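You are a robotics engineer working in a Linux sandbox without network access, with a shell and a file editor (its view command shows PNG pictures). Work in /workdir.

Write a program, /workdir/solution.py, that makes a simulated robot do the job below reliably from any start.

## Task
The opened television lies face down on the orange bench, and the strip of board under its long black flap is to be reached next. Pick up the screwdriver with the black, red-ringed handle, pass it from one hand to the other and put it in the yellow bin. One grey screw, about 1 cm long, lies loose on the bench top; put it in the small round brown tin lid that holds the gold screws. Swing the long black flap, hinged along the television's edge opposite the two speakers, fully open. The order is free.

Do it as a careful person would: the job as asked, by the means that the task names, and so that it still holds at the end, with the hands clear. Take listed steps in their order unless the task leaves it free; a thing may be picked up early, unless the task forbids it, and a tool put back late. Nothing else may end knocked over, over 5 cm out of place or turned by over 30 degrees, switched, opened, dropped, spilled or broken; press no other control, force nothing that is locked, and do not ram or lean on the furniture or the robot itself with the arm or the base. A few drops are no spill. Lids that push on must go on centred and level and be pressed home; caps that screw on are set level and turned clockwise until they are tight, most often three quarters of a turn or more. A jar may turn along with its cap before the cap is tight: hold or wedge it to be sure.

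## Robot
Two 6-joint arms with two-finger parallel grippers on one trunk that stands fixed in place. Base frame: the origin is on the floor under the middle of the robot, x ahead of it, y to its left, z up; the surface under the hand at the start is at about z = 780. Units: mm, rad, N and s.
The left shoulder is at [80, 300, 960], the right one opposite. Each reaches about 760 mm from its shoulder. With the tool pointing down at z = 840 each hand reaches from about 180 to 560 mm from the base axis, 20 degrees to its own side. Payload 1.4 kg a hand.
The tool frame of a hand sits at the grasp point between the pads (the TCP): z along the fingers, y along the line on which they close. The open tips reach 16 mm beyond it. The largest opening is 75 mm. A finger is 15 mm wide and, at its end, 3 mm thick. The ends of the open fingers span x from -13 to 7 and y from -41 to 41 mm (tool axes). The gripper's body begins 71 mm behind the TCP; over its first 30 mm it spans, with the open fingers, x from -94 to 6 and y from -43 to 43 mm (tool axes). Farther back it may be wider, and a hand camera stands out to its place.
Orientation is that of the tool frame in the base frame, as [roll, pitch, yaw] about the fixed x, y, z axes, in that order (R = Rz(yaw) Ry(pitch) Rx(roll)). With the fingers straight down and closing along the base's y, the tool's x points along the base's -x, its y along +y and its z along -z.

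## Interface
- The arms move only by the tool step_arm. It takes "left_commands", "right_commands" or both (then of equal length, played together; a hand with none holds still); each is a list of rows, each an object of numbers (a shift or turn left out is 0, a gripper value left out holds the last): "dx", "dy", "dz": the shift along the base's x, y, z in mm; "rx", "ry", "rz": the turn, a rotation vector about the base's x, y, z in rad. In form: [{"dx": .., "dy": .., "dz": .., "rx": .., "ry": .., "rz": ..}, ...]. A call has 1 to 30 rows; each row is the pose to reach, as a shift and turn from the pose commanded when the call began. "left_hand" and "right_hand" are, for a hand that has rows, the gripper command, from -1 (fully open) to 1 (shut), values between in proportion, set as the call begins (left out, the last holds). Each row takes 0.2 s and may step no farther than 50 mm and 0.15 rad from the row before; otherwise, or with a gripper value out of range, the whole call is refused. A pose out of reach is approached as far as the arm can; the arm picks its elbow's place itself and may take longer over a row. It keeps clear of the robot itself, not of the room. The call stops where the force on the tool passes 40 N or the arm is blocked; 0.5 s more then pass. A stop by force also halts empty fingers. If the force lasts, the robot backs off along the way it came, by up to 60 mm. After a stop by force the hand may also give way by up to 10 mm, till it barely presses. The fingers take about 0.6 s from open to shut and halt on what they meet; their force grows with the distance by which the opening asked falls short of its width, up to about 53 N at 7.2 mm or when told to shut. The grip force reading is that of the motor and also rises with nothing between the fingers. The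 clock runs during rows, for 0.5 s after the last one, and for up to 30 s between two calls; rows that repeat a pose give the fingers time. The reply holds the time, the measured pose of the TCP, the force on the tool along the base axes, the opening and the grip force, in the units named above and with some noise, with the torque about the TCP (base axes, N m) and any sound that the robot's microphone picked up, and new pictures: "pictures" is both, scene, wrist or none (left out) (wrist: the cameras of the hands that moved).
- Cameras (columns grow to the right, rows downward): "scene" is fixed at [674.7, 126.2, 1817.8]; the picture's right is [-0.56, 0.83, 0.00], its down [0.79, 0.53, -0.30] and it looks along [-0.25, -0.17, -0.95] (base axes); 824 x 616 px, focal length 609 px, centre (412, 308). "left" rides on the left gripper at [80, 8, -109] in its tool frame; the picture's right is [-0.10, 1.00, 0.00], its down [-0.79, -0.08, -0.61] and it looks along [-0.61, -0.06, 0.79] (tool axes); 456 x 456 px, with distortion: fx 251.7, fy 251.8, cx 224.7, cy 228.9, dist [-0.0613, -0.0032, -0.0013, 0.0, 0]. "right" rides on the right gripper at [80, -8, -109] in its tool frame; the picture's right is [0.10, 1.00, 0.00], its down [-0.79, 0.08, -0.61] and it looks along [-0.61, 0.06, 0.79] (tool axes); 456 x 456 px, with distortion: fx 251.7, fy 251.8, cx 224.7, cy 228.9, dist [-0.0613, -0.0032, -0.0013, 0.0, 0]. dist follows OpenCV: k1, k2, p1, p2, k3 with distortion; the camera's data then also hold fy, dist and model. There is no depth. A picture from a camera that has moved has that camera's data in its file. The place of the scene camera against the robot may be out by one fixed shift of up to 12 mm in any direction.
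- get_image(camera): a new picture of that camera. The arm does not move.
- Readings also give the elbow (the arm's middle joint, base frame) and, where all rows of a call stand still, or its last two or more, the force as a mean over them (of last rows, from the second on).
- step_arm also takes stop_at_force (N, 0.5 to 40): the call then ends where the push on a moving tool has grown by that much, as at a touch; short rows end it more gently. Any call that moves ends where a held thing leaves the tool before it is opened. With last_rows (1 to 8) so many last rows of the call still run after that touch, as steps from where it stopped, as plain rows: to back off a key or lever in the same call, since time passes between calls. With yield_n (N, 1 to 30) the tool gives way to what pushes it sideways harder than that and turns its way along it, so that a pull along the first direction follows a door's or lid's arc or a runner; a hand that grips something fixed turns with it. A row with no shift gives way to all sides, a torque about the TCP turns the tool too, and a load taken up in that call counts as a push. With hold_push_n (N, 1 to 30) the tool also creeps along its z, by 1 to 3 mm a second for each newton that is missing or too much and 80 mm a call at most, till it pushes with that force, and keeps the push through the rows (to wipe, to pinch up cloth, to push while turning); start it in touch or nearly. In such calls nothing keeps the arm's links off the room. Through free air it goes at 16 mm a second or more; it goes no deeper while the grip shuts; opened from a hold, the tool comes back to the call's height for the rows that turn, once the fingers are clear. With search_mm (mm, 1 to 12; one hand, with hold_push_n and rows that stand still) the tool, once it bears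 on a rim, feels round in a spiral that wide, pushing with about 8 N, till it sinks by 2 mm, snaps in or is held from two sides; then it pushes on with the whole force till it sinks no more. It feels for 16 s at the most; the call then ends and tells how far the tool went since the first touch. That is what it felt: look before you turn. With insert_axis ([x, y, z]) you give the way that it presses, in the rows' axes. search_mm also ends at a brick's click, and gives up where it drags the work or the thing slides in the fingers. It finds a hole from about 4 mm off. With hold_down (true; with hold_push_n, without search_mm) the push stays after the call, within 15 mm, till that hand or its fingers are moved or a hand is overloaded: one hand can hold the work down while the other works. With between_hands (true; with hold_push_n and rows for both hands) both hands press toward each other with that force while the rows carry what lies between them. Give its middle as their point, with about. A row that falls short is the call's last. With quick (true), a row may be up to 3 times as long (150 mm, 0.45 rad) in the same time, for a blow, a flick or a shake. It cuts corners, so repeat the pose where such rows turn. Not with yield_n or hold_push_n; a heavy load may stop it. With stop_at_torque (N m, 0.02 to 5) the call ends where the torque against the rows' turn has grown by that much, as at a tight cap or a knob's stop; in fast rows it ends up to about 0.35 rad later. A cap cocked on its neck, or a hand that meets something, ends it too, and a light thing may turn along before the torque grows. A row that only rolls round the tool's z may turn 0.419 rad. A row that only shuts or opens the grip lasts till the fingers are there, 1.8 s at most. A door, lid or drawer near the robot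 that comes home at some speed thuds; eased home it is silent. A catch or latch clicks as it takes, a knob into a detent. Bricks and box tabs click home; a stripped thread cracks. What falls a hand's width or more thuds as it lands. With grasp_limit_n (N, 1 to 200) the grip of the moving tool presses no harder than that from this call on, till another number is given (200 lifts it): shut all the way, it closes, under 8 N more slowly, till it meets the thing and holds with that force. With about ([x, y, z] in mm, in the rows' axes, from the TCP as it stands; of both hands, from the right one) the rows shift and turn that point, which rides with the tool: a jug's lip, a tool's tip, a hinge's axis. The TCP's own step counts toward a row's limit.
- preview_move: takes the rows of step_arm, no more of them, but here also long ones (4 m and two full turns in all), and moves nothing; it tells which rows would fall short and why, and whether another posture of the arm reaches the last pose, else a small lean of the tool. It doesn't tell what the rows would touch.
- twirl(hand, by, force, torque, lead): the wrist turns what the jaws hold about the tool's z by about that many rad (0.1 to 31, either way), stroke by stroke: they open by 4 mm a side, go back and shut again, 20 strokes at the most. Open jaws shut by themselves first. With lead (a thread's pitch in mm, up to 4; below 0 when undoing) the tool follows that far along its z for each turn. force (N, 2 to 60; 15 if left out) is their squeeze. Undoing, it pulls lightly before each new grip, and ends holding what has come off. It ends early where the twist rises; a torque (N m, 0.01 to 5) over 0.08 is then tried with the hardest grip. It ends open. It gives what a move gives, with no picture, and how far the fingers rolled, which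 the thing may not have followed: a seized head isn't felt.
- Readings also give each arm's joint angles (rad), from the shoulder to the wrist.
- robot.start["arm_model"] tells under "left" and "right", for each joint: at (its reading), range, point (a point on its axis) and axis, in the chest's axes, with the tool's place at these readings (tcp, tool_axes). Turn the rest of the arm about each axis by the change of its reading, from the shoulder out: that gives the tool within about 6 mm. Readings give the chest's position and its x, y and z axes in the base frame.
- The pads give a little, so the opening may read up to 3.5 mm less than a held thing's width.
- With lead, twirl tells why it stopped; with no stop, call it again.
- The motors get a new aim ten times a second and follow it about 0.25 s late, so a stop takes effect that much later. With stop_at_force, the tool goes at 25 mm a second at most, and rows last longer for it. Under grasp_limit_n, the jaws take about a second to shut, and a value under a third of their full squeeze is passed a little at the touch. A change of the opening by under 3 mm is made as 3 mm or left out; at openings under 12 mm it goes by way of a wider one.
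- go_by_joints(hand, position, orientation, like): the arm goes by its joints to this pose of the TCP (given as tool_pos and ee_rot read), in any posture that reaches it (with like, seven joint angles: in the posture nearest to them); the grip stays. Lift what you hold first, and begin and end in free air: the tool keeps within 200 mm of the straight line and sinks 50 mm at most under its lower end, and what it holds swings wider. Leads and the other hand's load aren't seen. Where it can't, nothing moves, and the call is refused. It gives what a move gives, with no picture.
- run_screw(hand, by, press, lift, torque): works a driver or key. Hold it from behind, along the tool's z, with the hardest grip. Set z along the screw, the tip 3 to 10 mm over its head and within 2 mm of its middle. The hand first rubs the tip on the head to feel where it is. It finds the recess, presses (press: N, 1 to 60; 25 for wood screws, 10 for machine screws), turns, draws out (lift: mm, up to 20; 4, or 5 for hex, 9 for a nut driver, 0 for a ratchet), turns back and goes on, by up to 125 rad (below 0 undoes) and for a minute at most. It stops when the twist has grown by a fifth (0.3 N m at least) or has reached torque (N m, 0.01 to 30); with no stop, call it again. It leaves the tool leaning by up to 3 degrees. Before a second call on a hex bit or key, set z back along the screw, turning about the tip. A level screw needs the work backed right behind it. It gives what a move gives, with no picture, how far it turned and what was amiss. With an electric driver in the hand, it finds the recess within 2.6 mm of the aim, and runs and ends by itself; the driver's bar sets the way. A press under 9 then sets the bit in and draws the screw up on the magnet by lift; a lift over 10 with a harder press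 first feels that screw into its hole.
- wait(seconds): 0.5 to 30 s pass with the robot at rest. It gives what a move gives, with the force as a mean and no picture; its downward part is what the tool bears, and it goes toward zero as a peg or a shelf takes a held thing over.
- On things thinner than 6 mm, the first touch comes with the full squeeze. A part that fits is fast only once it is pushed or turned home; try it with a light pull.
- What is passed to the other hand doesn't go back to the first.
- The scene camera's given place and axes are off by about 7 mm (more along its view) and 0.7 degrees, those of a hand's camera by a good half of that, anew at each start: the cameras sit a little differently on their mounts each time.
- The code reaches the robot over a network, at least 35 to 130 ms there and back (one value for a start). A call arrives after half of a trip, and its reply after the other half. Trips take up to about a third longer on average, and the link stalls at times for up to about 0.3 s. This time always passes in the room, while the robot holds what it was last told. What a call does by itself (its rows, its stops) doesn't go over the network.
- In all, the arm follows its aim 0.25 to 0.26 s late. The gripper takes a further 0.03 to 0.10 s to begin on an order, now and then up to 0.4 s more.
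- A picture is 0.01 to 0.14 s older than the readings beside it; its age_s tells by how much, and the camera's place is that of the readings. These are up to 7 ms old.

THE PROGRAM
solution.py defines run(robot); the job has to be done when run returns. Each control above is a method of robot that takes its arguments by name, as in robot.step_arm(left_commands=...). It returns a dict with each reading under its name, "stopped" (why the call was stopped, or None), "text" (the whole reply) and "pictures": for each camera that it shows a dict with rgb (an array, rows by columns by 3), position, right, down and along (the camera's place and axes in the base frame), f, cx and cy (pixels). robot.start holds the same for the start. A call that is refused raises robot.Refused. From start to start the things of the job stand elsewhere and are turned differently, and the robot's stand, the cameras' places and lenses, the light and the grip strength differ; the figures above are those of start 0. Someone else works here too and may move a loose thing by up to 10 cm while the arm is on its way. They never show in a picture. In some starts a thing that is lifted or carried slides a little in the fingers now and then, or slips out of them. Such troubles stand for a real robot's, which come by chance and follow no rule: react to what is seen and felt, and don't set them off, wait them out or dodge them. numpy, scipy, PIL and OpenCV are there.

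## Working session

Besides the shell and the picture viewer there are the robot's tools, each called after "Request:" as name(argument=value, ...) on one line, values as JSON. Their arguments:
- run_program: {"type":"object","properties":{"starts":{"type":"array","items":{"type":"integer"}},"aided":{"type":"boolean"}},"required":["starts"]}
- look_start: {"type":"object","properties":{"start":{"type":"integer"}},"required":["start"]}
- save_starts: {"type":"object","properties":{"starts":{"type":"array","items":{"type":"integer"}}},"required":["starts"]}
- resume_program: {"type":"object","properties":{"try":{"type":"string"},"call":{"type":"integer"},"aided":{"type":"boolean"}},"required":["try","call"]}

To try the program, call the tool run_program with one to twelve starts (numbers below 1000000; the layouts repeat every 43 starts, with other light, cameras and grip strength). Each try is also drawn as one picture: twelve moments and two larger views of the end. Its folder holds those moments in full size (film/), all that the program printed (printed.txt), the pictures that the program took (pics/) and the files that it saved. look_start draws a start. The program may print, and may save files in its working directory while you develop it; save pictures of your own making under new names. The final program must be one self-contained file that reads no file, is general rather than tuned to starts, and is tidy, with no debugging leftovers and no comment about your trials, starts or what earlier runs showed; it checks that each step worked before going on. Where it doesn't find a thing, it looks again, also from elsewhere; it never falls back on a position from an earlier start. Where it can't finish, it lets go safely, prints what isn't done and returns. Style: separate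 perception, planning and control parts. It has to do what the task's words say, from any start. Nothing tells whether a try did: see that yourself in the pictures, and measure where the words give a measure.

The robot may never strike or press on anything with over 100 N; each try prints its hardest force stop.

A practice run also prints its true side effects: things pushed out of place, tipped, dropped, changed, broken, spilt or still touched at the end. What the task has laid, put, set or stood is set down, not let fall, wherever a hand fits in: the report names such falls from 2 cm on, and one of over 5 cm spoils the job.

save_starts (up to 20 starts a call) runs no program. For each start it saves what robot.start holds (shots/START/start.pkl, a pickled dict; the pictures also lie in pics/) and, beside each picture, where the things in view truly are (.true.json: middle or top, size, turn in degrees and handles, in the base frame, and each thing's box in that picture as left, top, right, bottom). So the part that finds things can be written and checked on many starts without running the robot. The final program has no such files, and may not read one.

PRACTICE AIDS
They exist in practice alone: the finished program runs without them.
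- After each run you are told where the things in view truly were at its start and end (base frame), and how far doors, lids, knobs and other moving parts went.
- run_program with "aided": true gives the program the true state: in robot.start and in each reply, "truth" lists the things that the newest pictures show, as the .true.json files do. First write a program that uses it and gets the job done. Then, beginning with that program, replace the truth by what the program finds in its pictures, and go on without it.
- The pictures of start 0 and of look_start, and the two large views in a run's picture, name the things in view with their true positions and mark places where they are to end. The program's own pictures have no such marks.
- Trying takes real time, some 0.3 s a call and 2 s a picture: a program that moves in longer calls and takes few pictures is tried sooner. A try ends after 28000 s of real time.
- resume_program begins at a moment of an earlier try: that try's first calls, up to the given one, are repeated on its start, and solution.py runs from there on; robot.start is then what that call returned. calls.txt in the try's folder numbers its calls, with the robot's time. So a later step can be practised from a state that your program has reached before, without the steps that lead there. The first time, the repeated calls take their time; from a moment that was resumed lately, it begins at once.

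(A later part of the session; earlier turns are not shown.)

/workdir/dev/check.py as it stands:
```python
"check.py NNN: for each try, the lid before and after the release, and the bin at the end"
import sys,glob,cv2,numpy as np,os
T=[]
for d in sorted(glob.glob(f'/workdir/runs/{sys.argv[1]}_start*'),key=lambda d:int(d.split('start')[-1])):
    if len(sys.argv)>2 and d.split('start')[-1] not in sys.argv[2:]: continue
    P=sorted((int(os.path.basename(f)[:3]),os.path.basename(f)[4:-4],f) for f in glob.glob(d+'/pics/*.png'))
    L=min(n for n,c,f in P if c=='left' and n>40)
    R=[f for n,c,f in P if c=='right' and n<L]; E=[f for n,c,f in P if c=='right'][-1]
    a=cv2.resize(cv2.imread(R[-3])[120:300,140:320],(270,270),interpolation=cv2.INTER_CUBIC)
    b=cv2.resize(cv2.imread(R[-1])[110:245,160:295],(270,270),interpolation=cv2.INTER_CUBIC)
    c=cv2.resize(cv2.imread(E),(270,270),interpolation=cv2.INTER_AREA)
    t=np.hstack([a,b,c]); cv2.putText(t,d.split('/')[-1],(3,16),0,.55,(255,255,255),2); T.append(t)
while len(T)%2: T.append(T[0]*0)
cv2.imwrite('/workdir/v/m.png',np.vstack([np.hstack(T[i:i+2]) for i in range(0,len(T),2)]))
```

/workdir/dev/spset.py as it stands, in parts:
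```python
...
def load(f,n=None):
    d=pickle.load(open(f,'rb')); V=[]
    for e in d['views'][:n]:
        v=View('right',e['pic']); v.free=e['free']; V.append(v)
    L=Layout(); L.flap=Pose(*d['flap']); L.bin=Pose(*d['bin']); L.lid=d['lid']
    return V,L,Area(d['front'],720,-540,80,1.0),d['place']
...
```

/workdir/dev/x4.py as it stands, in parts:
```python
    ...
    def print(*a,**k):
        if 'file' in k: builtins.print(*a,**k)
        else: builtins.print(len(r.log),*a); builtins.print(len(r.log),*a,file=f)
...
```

```bash
cd /workdir && OMP_NUM_THREADS=1 python3 dev/check.py 034 && cp solution.py dev/final_034.py; grep -n "left the tool" -B3 -A3 runs/034_start138/calls.txt | cut -c1-220; ls runs/034_start138 runs/034_start138/pics | head -120
```

```text
runs/034_start138:
calls.txt
film
film.png
pics
printed.txt
solution.py

runs/034_start138/pics:
000_left.json
000_left.png
000_right.json
000_right.png
000_scene.json
000_scene.png
006_scene.json
006_scene.png
008_left.json
008_left.png
011_left.json
011_left.png
013_left.json
013_left.png
017_left.json
017_left.png
022_right.json
022_right.png
024_right.json
024_right.png
027_right.json
027_right.png
029_right.json
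029_right.png
032_scene.json
032_scene.png
035_right.json
035_right.png
037_right.json
037_right.png
040_right.json
040_right.png
042_right.json
042_right.png
045_right.json
045_right.png
047_right.json
047_right.png
050_right.json
050_right.png
052_right.json
052_right.png
055_right.json
055_right.png
057_right.json
057_right.png
058_scene.json
058_scene.png
062_scene.json
062_scene.png
064_right.json
064_right.png
066_right.json
066_right.png
078_scene.json
078_scene.png
082_scene.json
082_scene.png
083_right.json
083_right.png
085_right.json
085_right.png
095_right.json
095_right.png
099_scene.json
099_scene.png
101_left.json
101_left.png
105_left.json
105_left.png
107_left.json
107_left.png
122_scene.json
122_scene.png
124_left.json
124_left.png
128_left.json
128_left.png
130_left.json
130_left.png
139_left.json
139_left.png
142_left.json
142_left.png
147_right.json
147_right.png
149_right.json
149_right.png
151_right.json
151_right.png
158_right.json
158_right.png
159_scene.json
159_scene.png
163_right.json
163_right.png
164_right.json
164_right.png
165_scene.json
165_scene.png
180_right.json
180_right.png
182_scene.json
182_scene.png
184_left.json
184_left.png
186_left.json
186_left.png
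191_left.json
191_left.png
200_left.json
```

View /workdir/v/m.png

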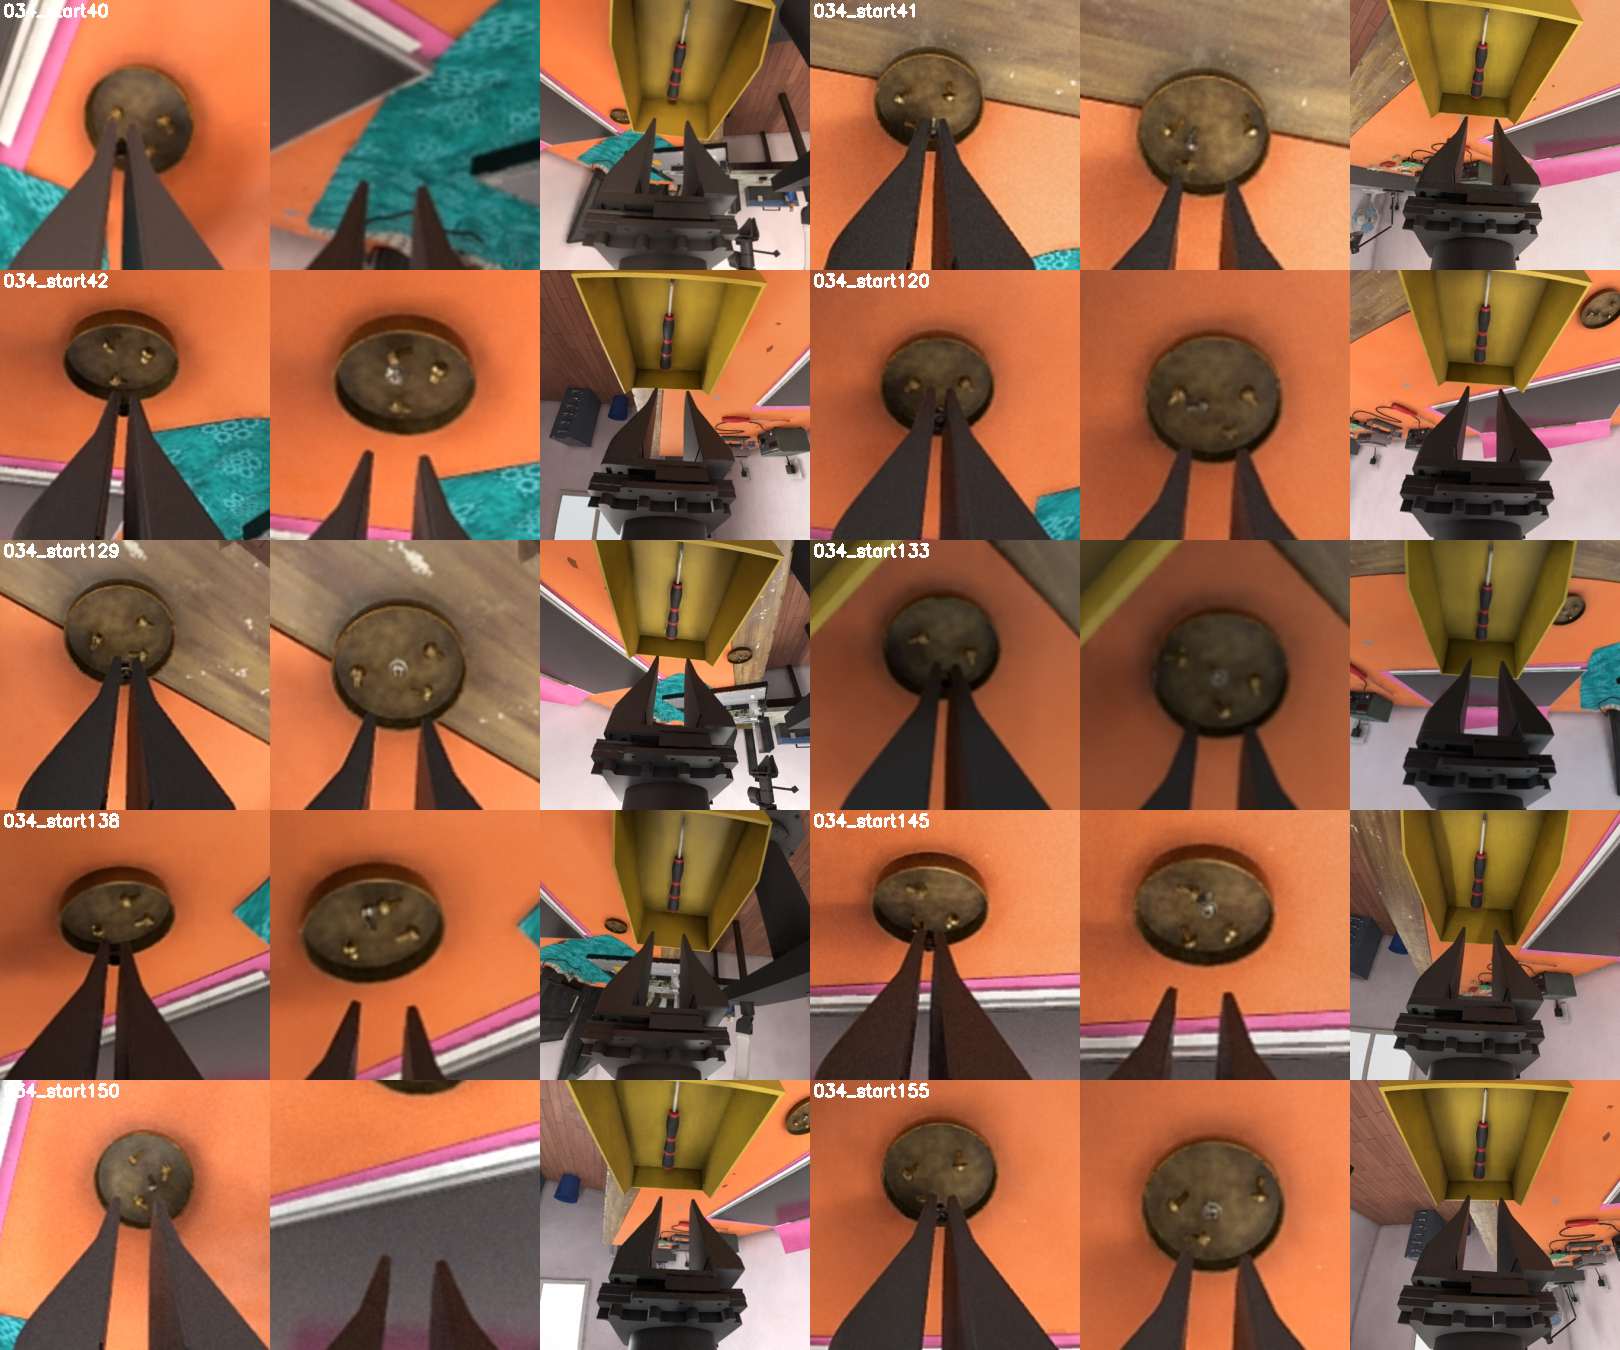

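```bash
cd /workdir && python3 - <<'E'
import cv2,glob,os,numpy as np
def pics(d,c): return sorted(glob.glob(f'runs/{d}/pics/*_{c}.png'))
def lab(f,im):
    im=im.copy(); cv2.putText(im,f.split('/')[1][4:]+' '+os.path.basename(f)[:-4],(3,16),0,.5,(255,255,255),2); return im
rows=[]
for d in ('034_start40','034_start150'):
    L=min(int(os.path.basename(f)[:3]) for f in pics(d,'left') if int(os.path.basename(f)[:3])>40)
    R=[f for f in pics(d,'right') if int(os.path.basename(f)[:3])<L][-4:]
    rows.append(np.hstack([lab(f,cv2.resize(cv2.imread(f)[20:260,110:350],(400,400),interpolation=cv2.INTER_CUBIC)) for f in R]))
cv2.imwrite('v/n.png',np.vstack(rows))
S=pics('034_start41','scene'); T=[lab(f,cv2.resize(cv2.imread(f),(412,308),interpolation=cv2.INTER_AREA)) for f in S]
while len(T)%4: T.append(T[0]*0)
cv2.imwrite('v/o.png',np.vstack([np.hstack(T[i:i+4]) for i in range(0,len(T),4)]))
E
sed -n 108,124p runs/034_start138/calls.txt | cut -c1-200
```

```text
108 205.5 s get_image
109 208.4 s step_arm
110 209.3 s step_arm
111 210.4 s step_arm
112 211.3 s step_arm
113 212.3 s step_arm
114 213.9 s step_arm
115 215.7 s step_arm
116 215.7 s get_image
117 217.7 s step_arm
118 221.3 s step_arm
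119 221.3 s get_image
120 223.1 s step_arm
121 228.7 s step_arm
122 229.7 s step_arm
123 229.7 s get_image
124 231.8 s step_arm
```

View /workdir/v/n.png

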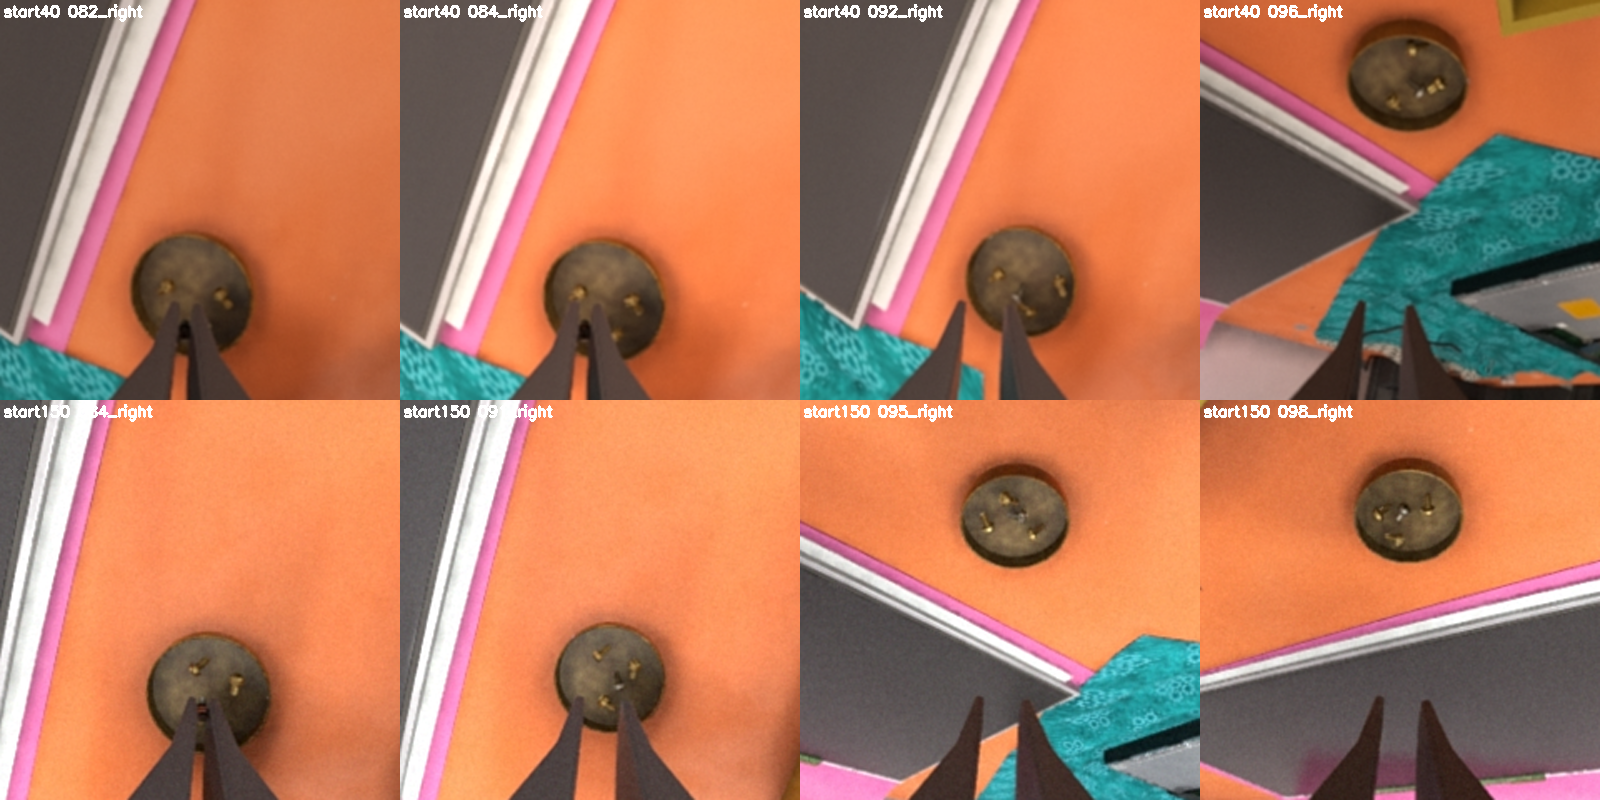

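View /workdir/v/o.png

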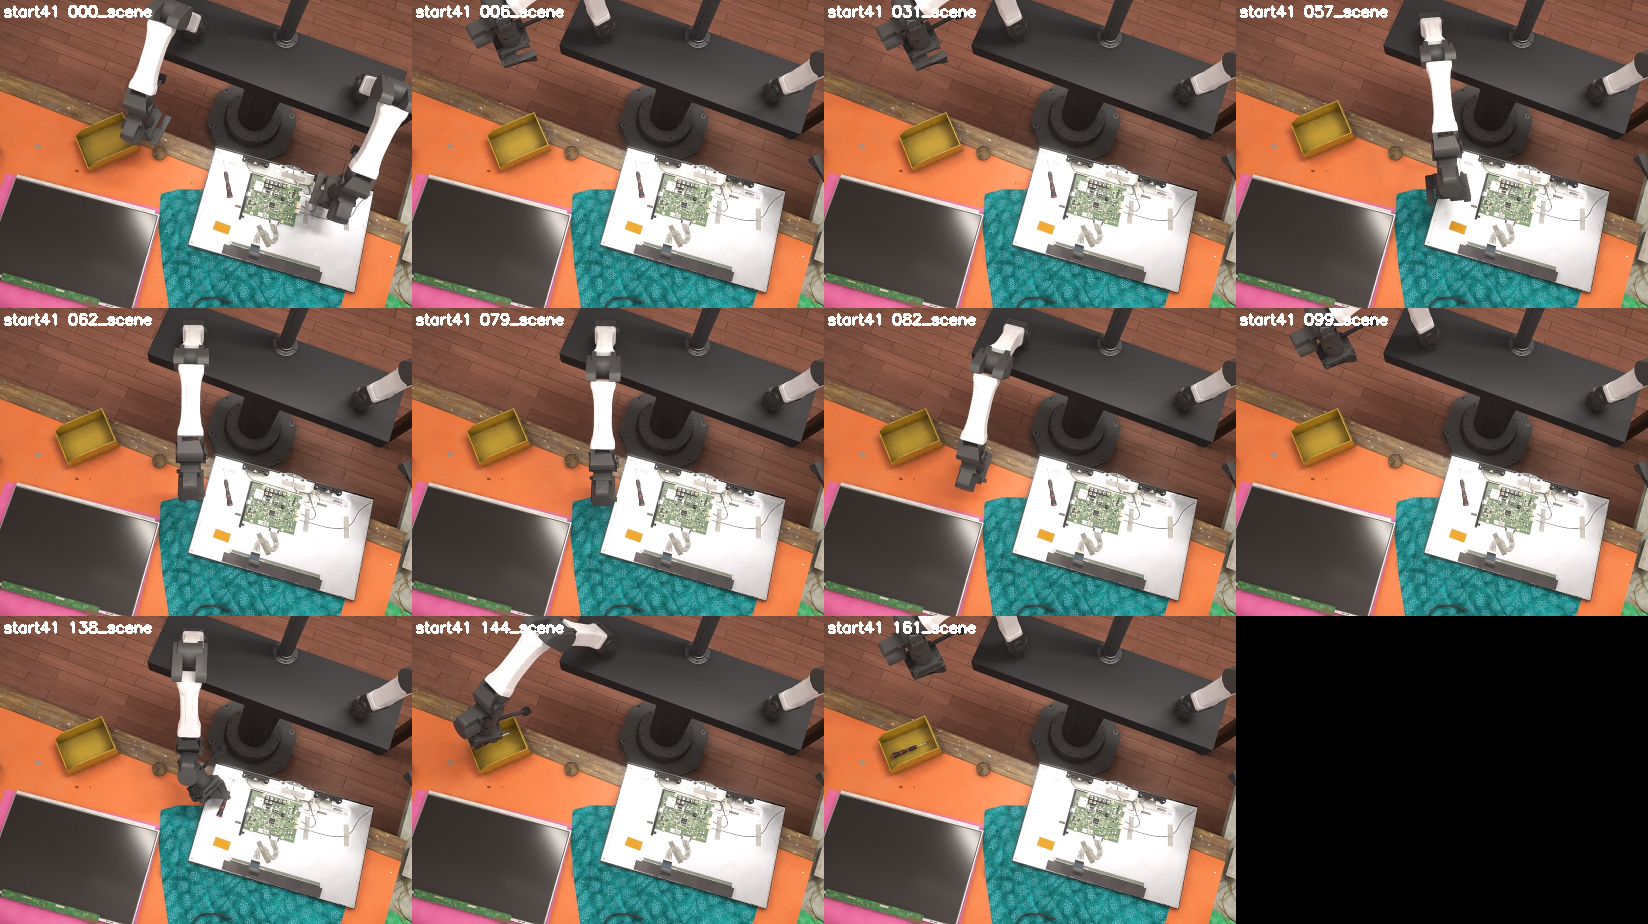

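View /workdir/runs/034_start138/film.png

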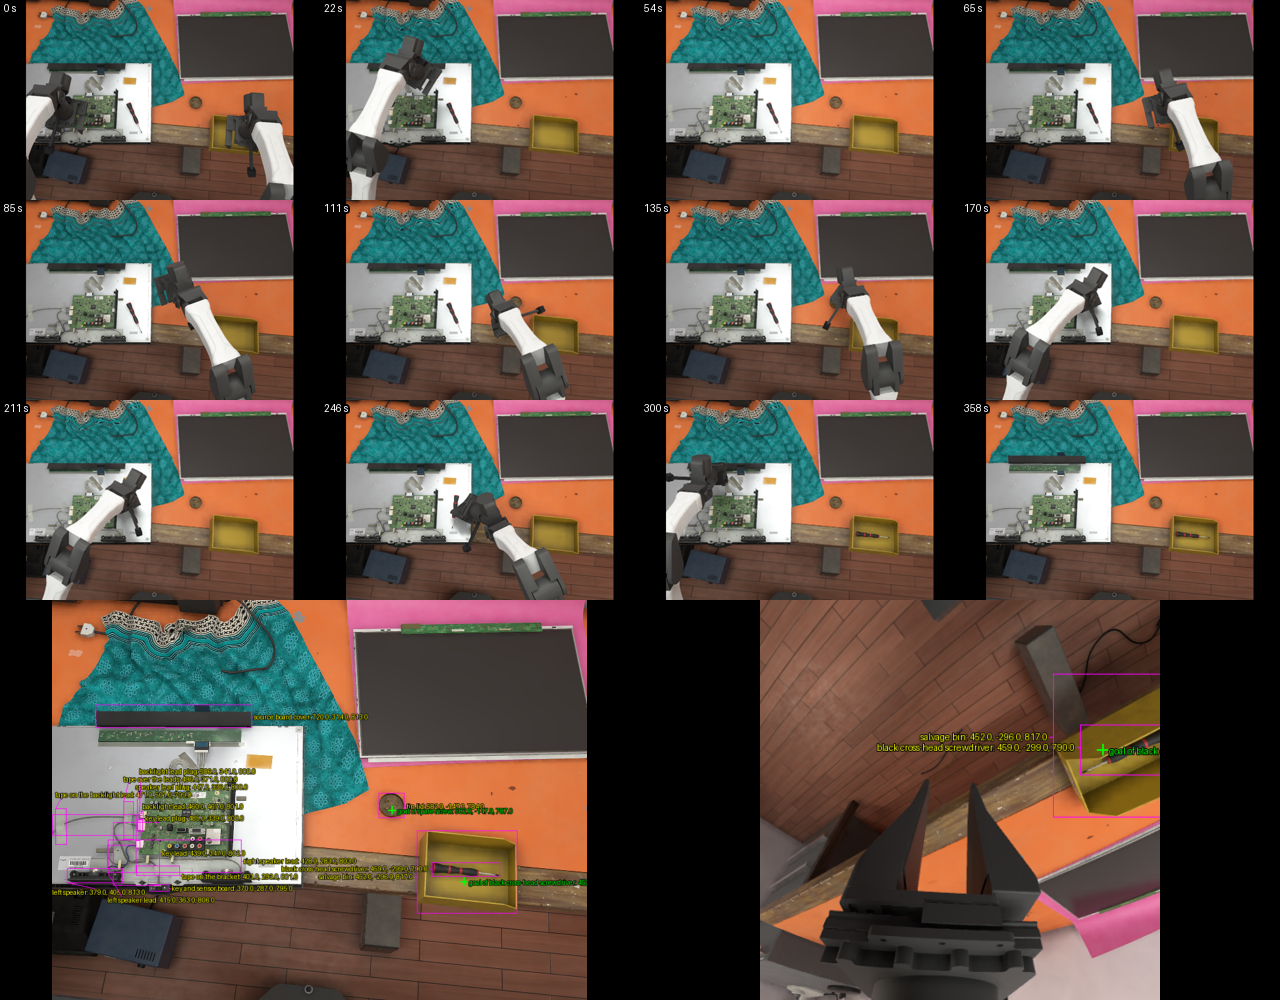

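```bash
cd /workdir && python3 - <<'E'
import cv2,glob,os,json,numpy as np
F=[f for f in sorted(glob.glob('runs/034_start41/pics/*_right.png')) if 28<=int(os.path.basename(f)[:3])<=57]
T=[]
for f in F:
    j=json.load(open(f[:-3]+'json')); print(os.path.basename(f),np.round(j['position']),np.round(j['along'],2))
    im=cv2.resize(cv2.imread(f),(300,300),interpolation=cv2.INTER_AREA); cv2.putText(im,os.path.basename(f)[:3],(3,16),0,.55,(255,255,255),2); T.append(im)
while len(T)%4: T.append(T[0]*0)
cv2.imwrite('v/o.png',np.vstack([np.hstack(T[i:i+4]) for i in range(0,len(T),4)]))
E
cmp solution.py runs/034_start41/solution.py && echo same
```

```text
028_right.png [ 356. -110. 1022.] [ 0.61  0.06 -0.79]
034_right.png [ 381. -106.  993.] [ 0.55  0.53 -0.64]
036_right.png [ 381. -156.  996.] [ 0.55  0.43 -0.72]
039_right.png [ 386. -202. 1007.] [ 0.55  0.33 -0.77]
041_right.png [ 383. -256. 1004.] [ 0.59  0.25 -0.77]
044_right.png [ 375. -302. 1007.] [ 0.62  0.16 -0.77]
046_right.png [ 371. -351. 1008.] [ 0.63  0.06 -0.78]
049_right.png [ 455. -350.  982.] [ 0.81  0.06 -0.58]
051_right.png [ 458. -270.  983.] [ 0.78  0.22 -0.59]
054_right.png [ 457. -191.  974.] [ 0.77  0.38 -0.51]
056_right.png [ 455. -116.  950.] [ 0.76  0.54 -0.36]
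same
```

View /workdir/v/o.png

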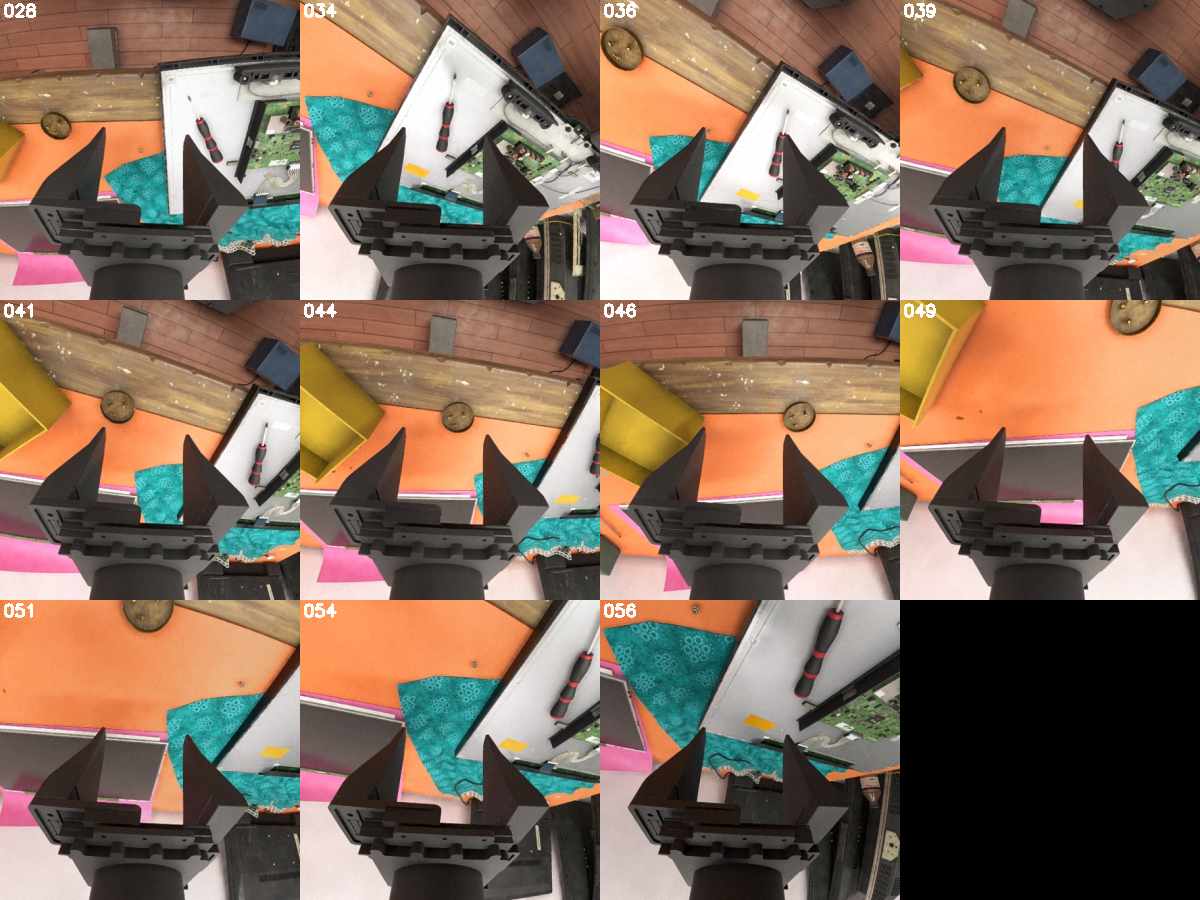

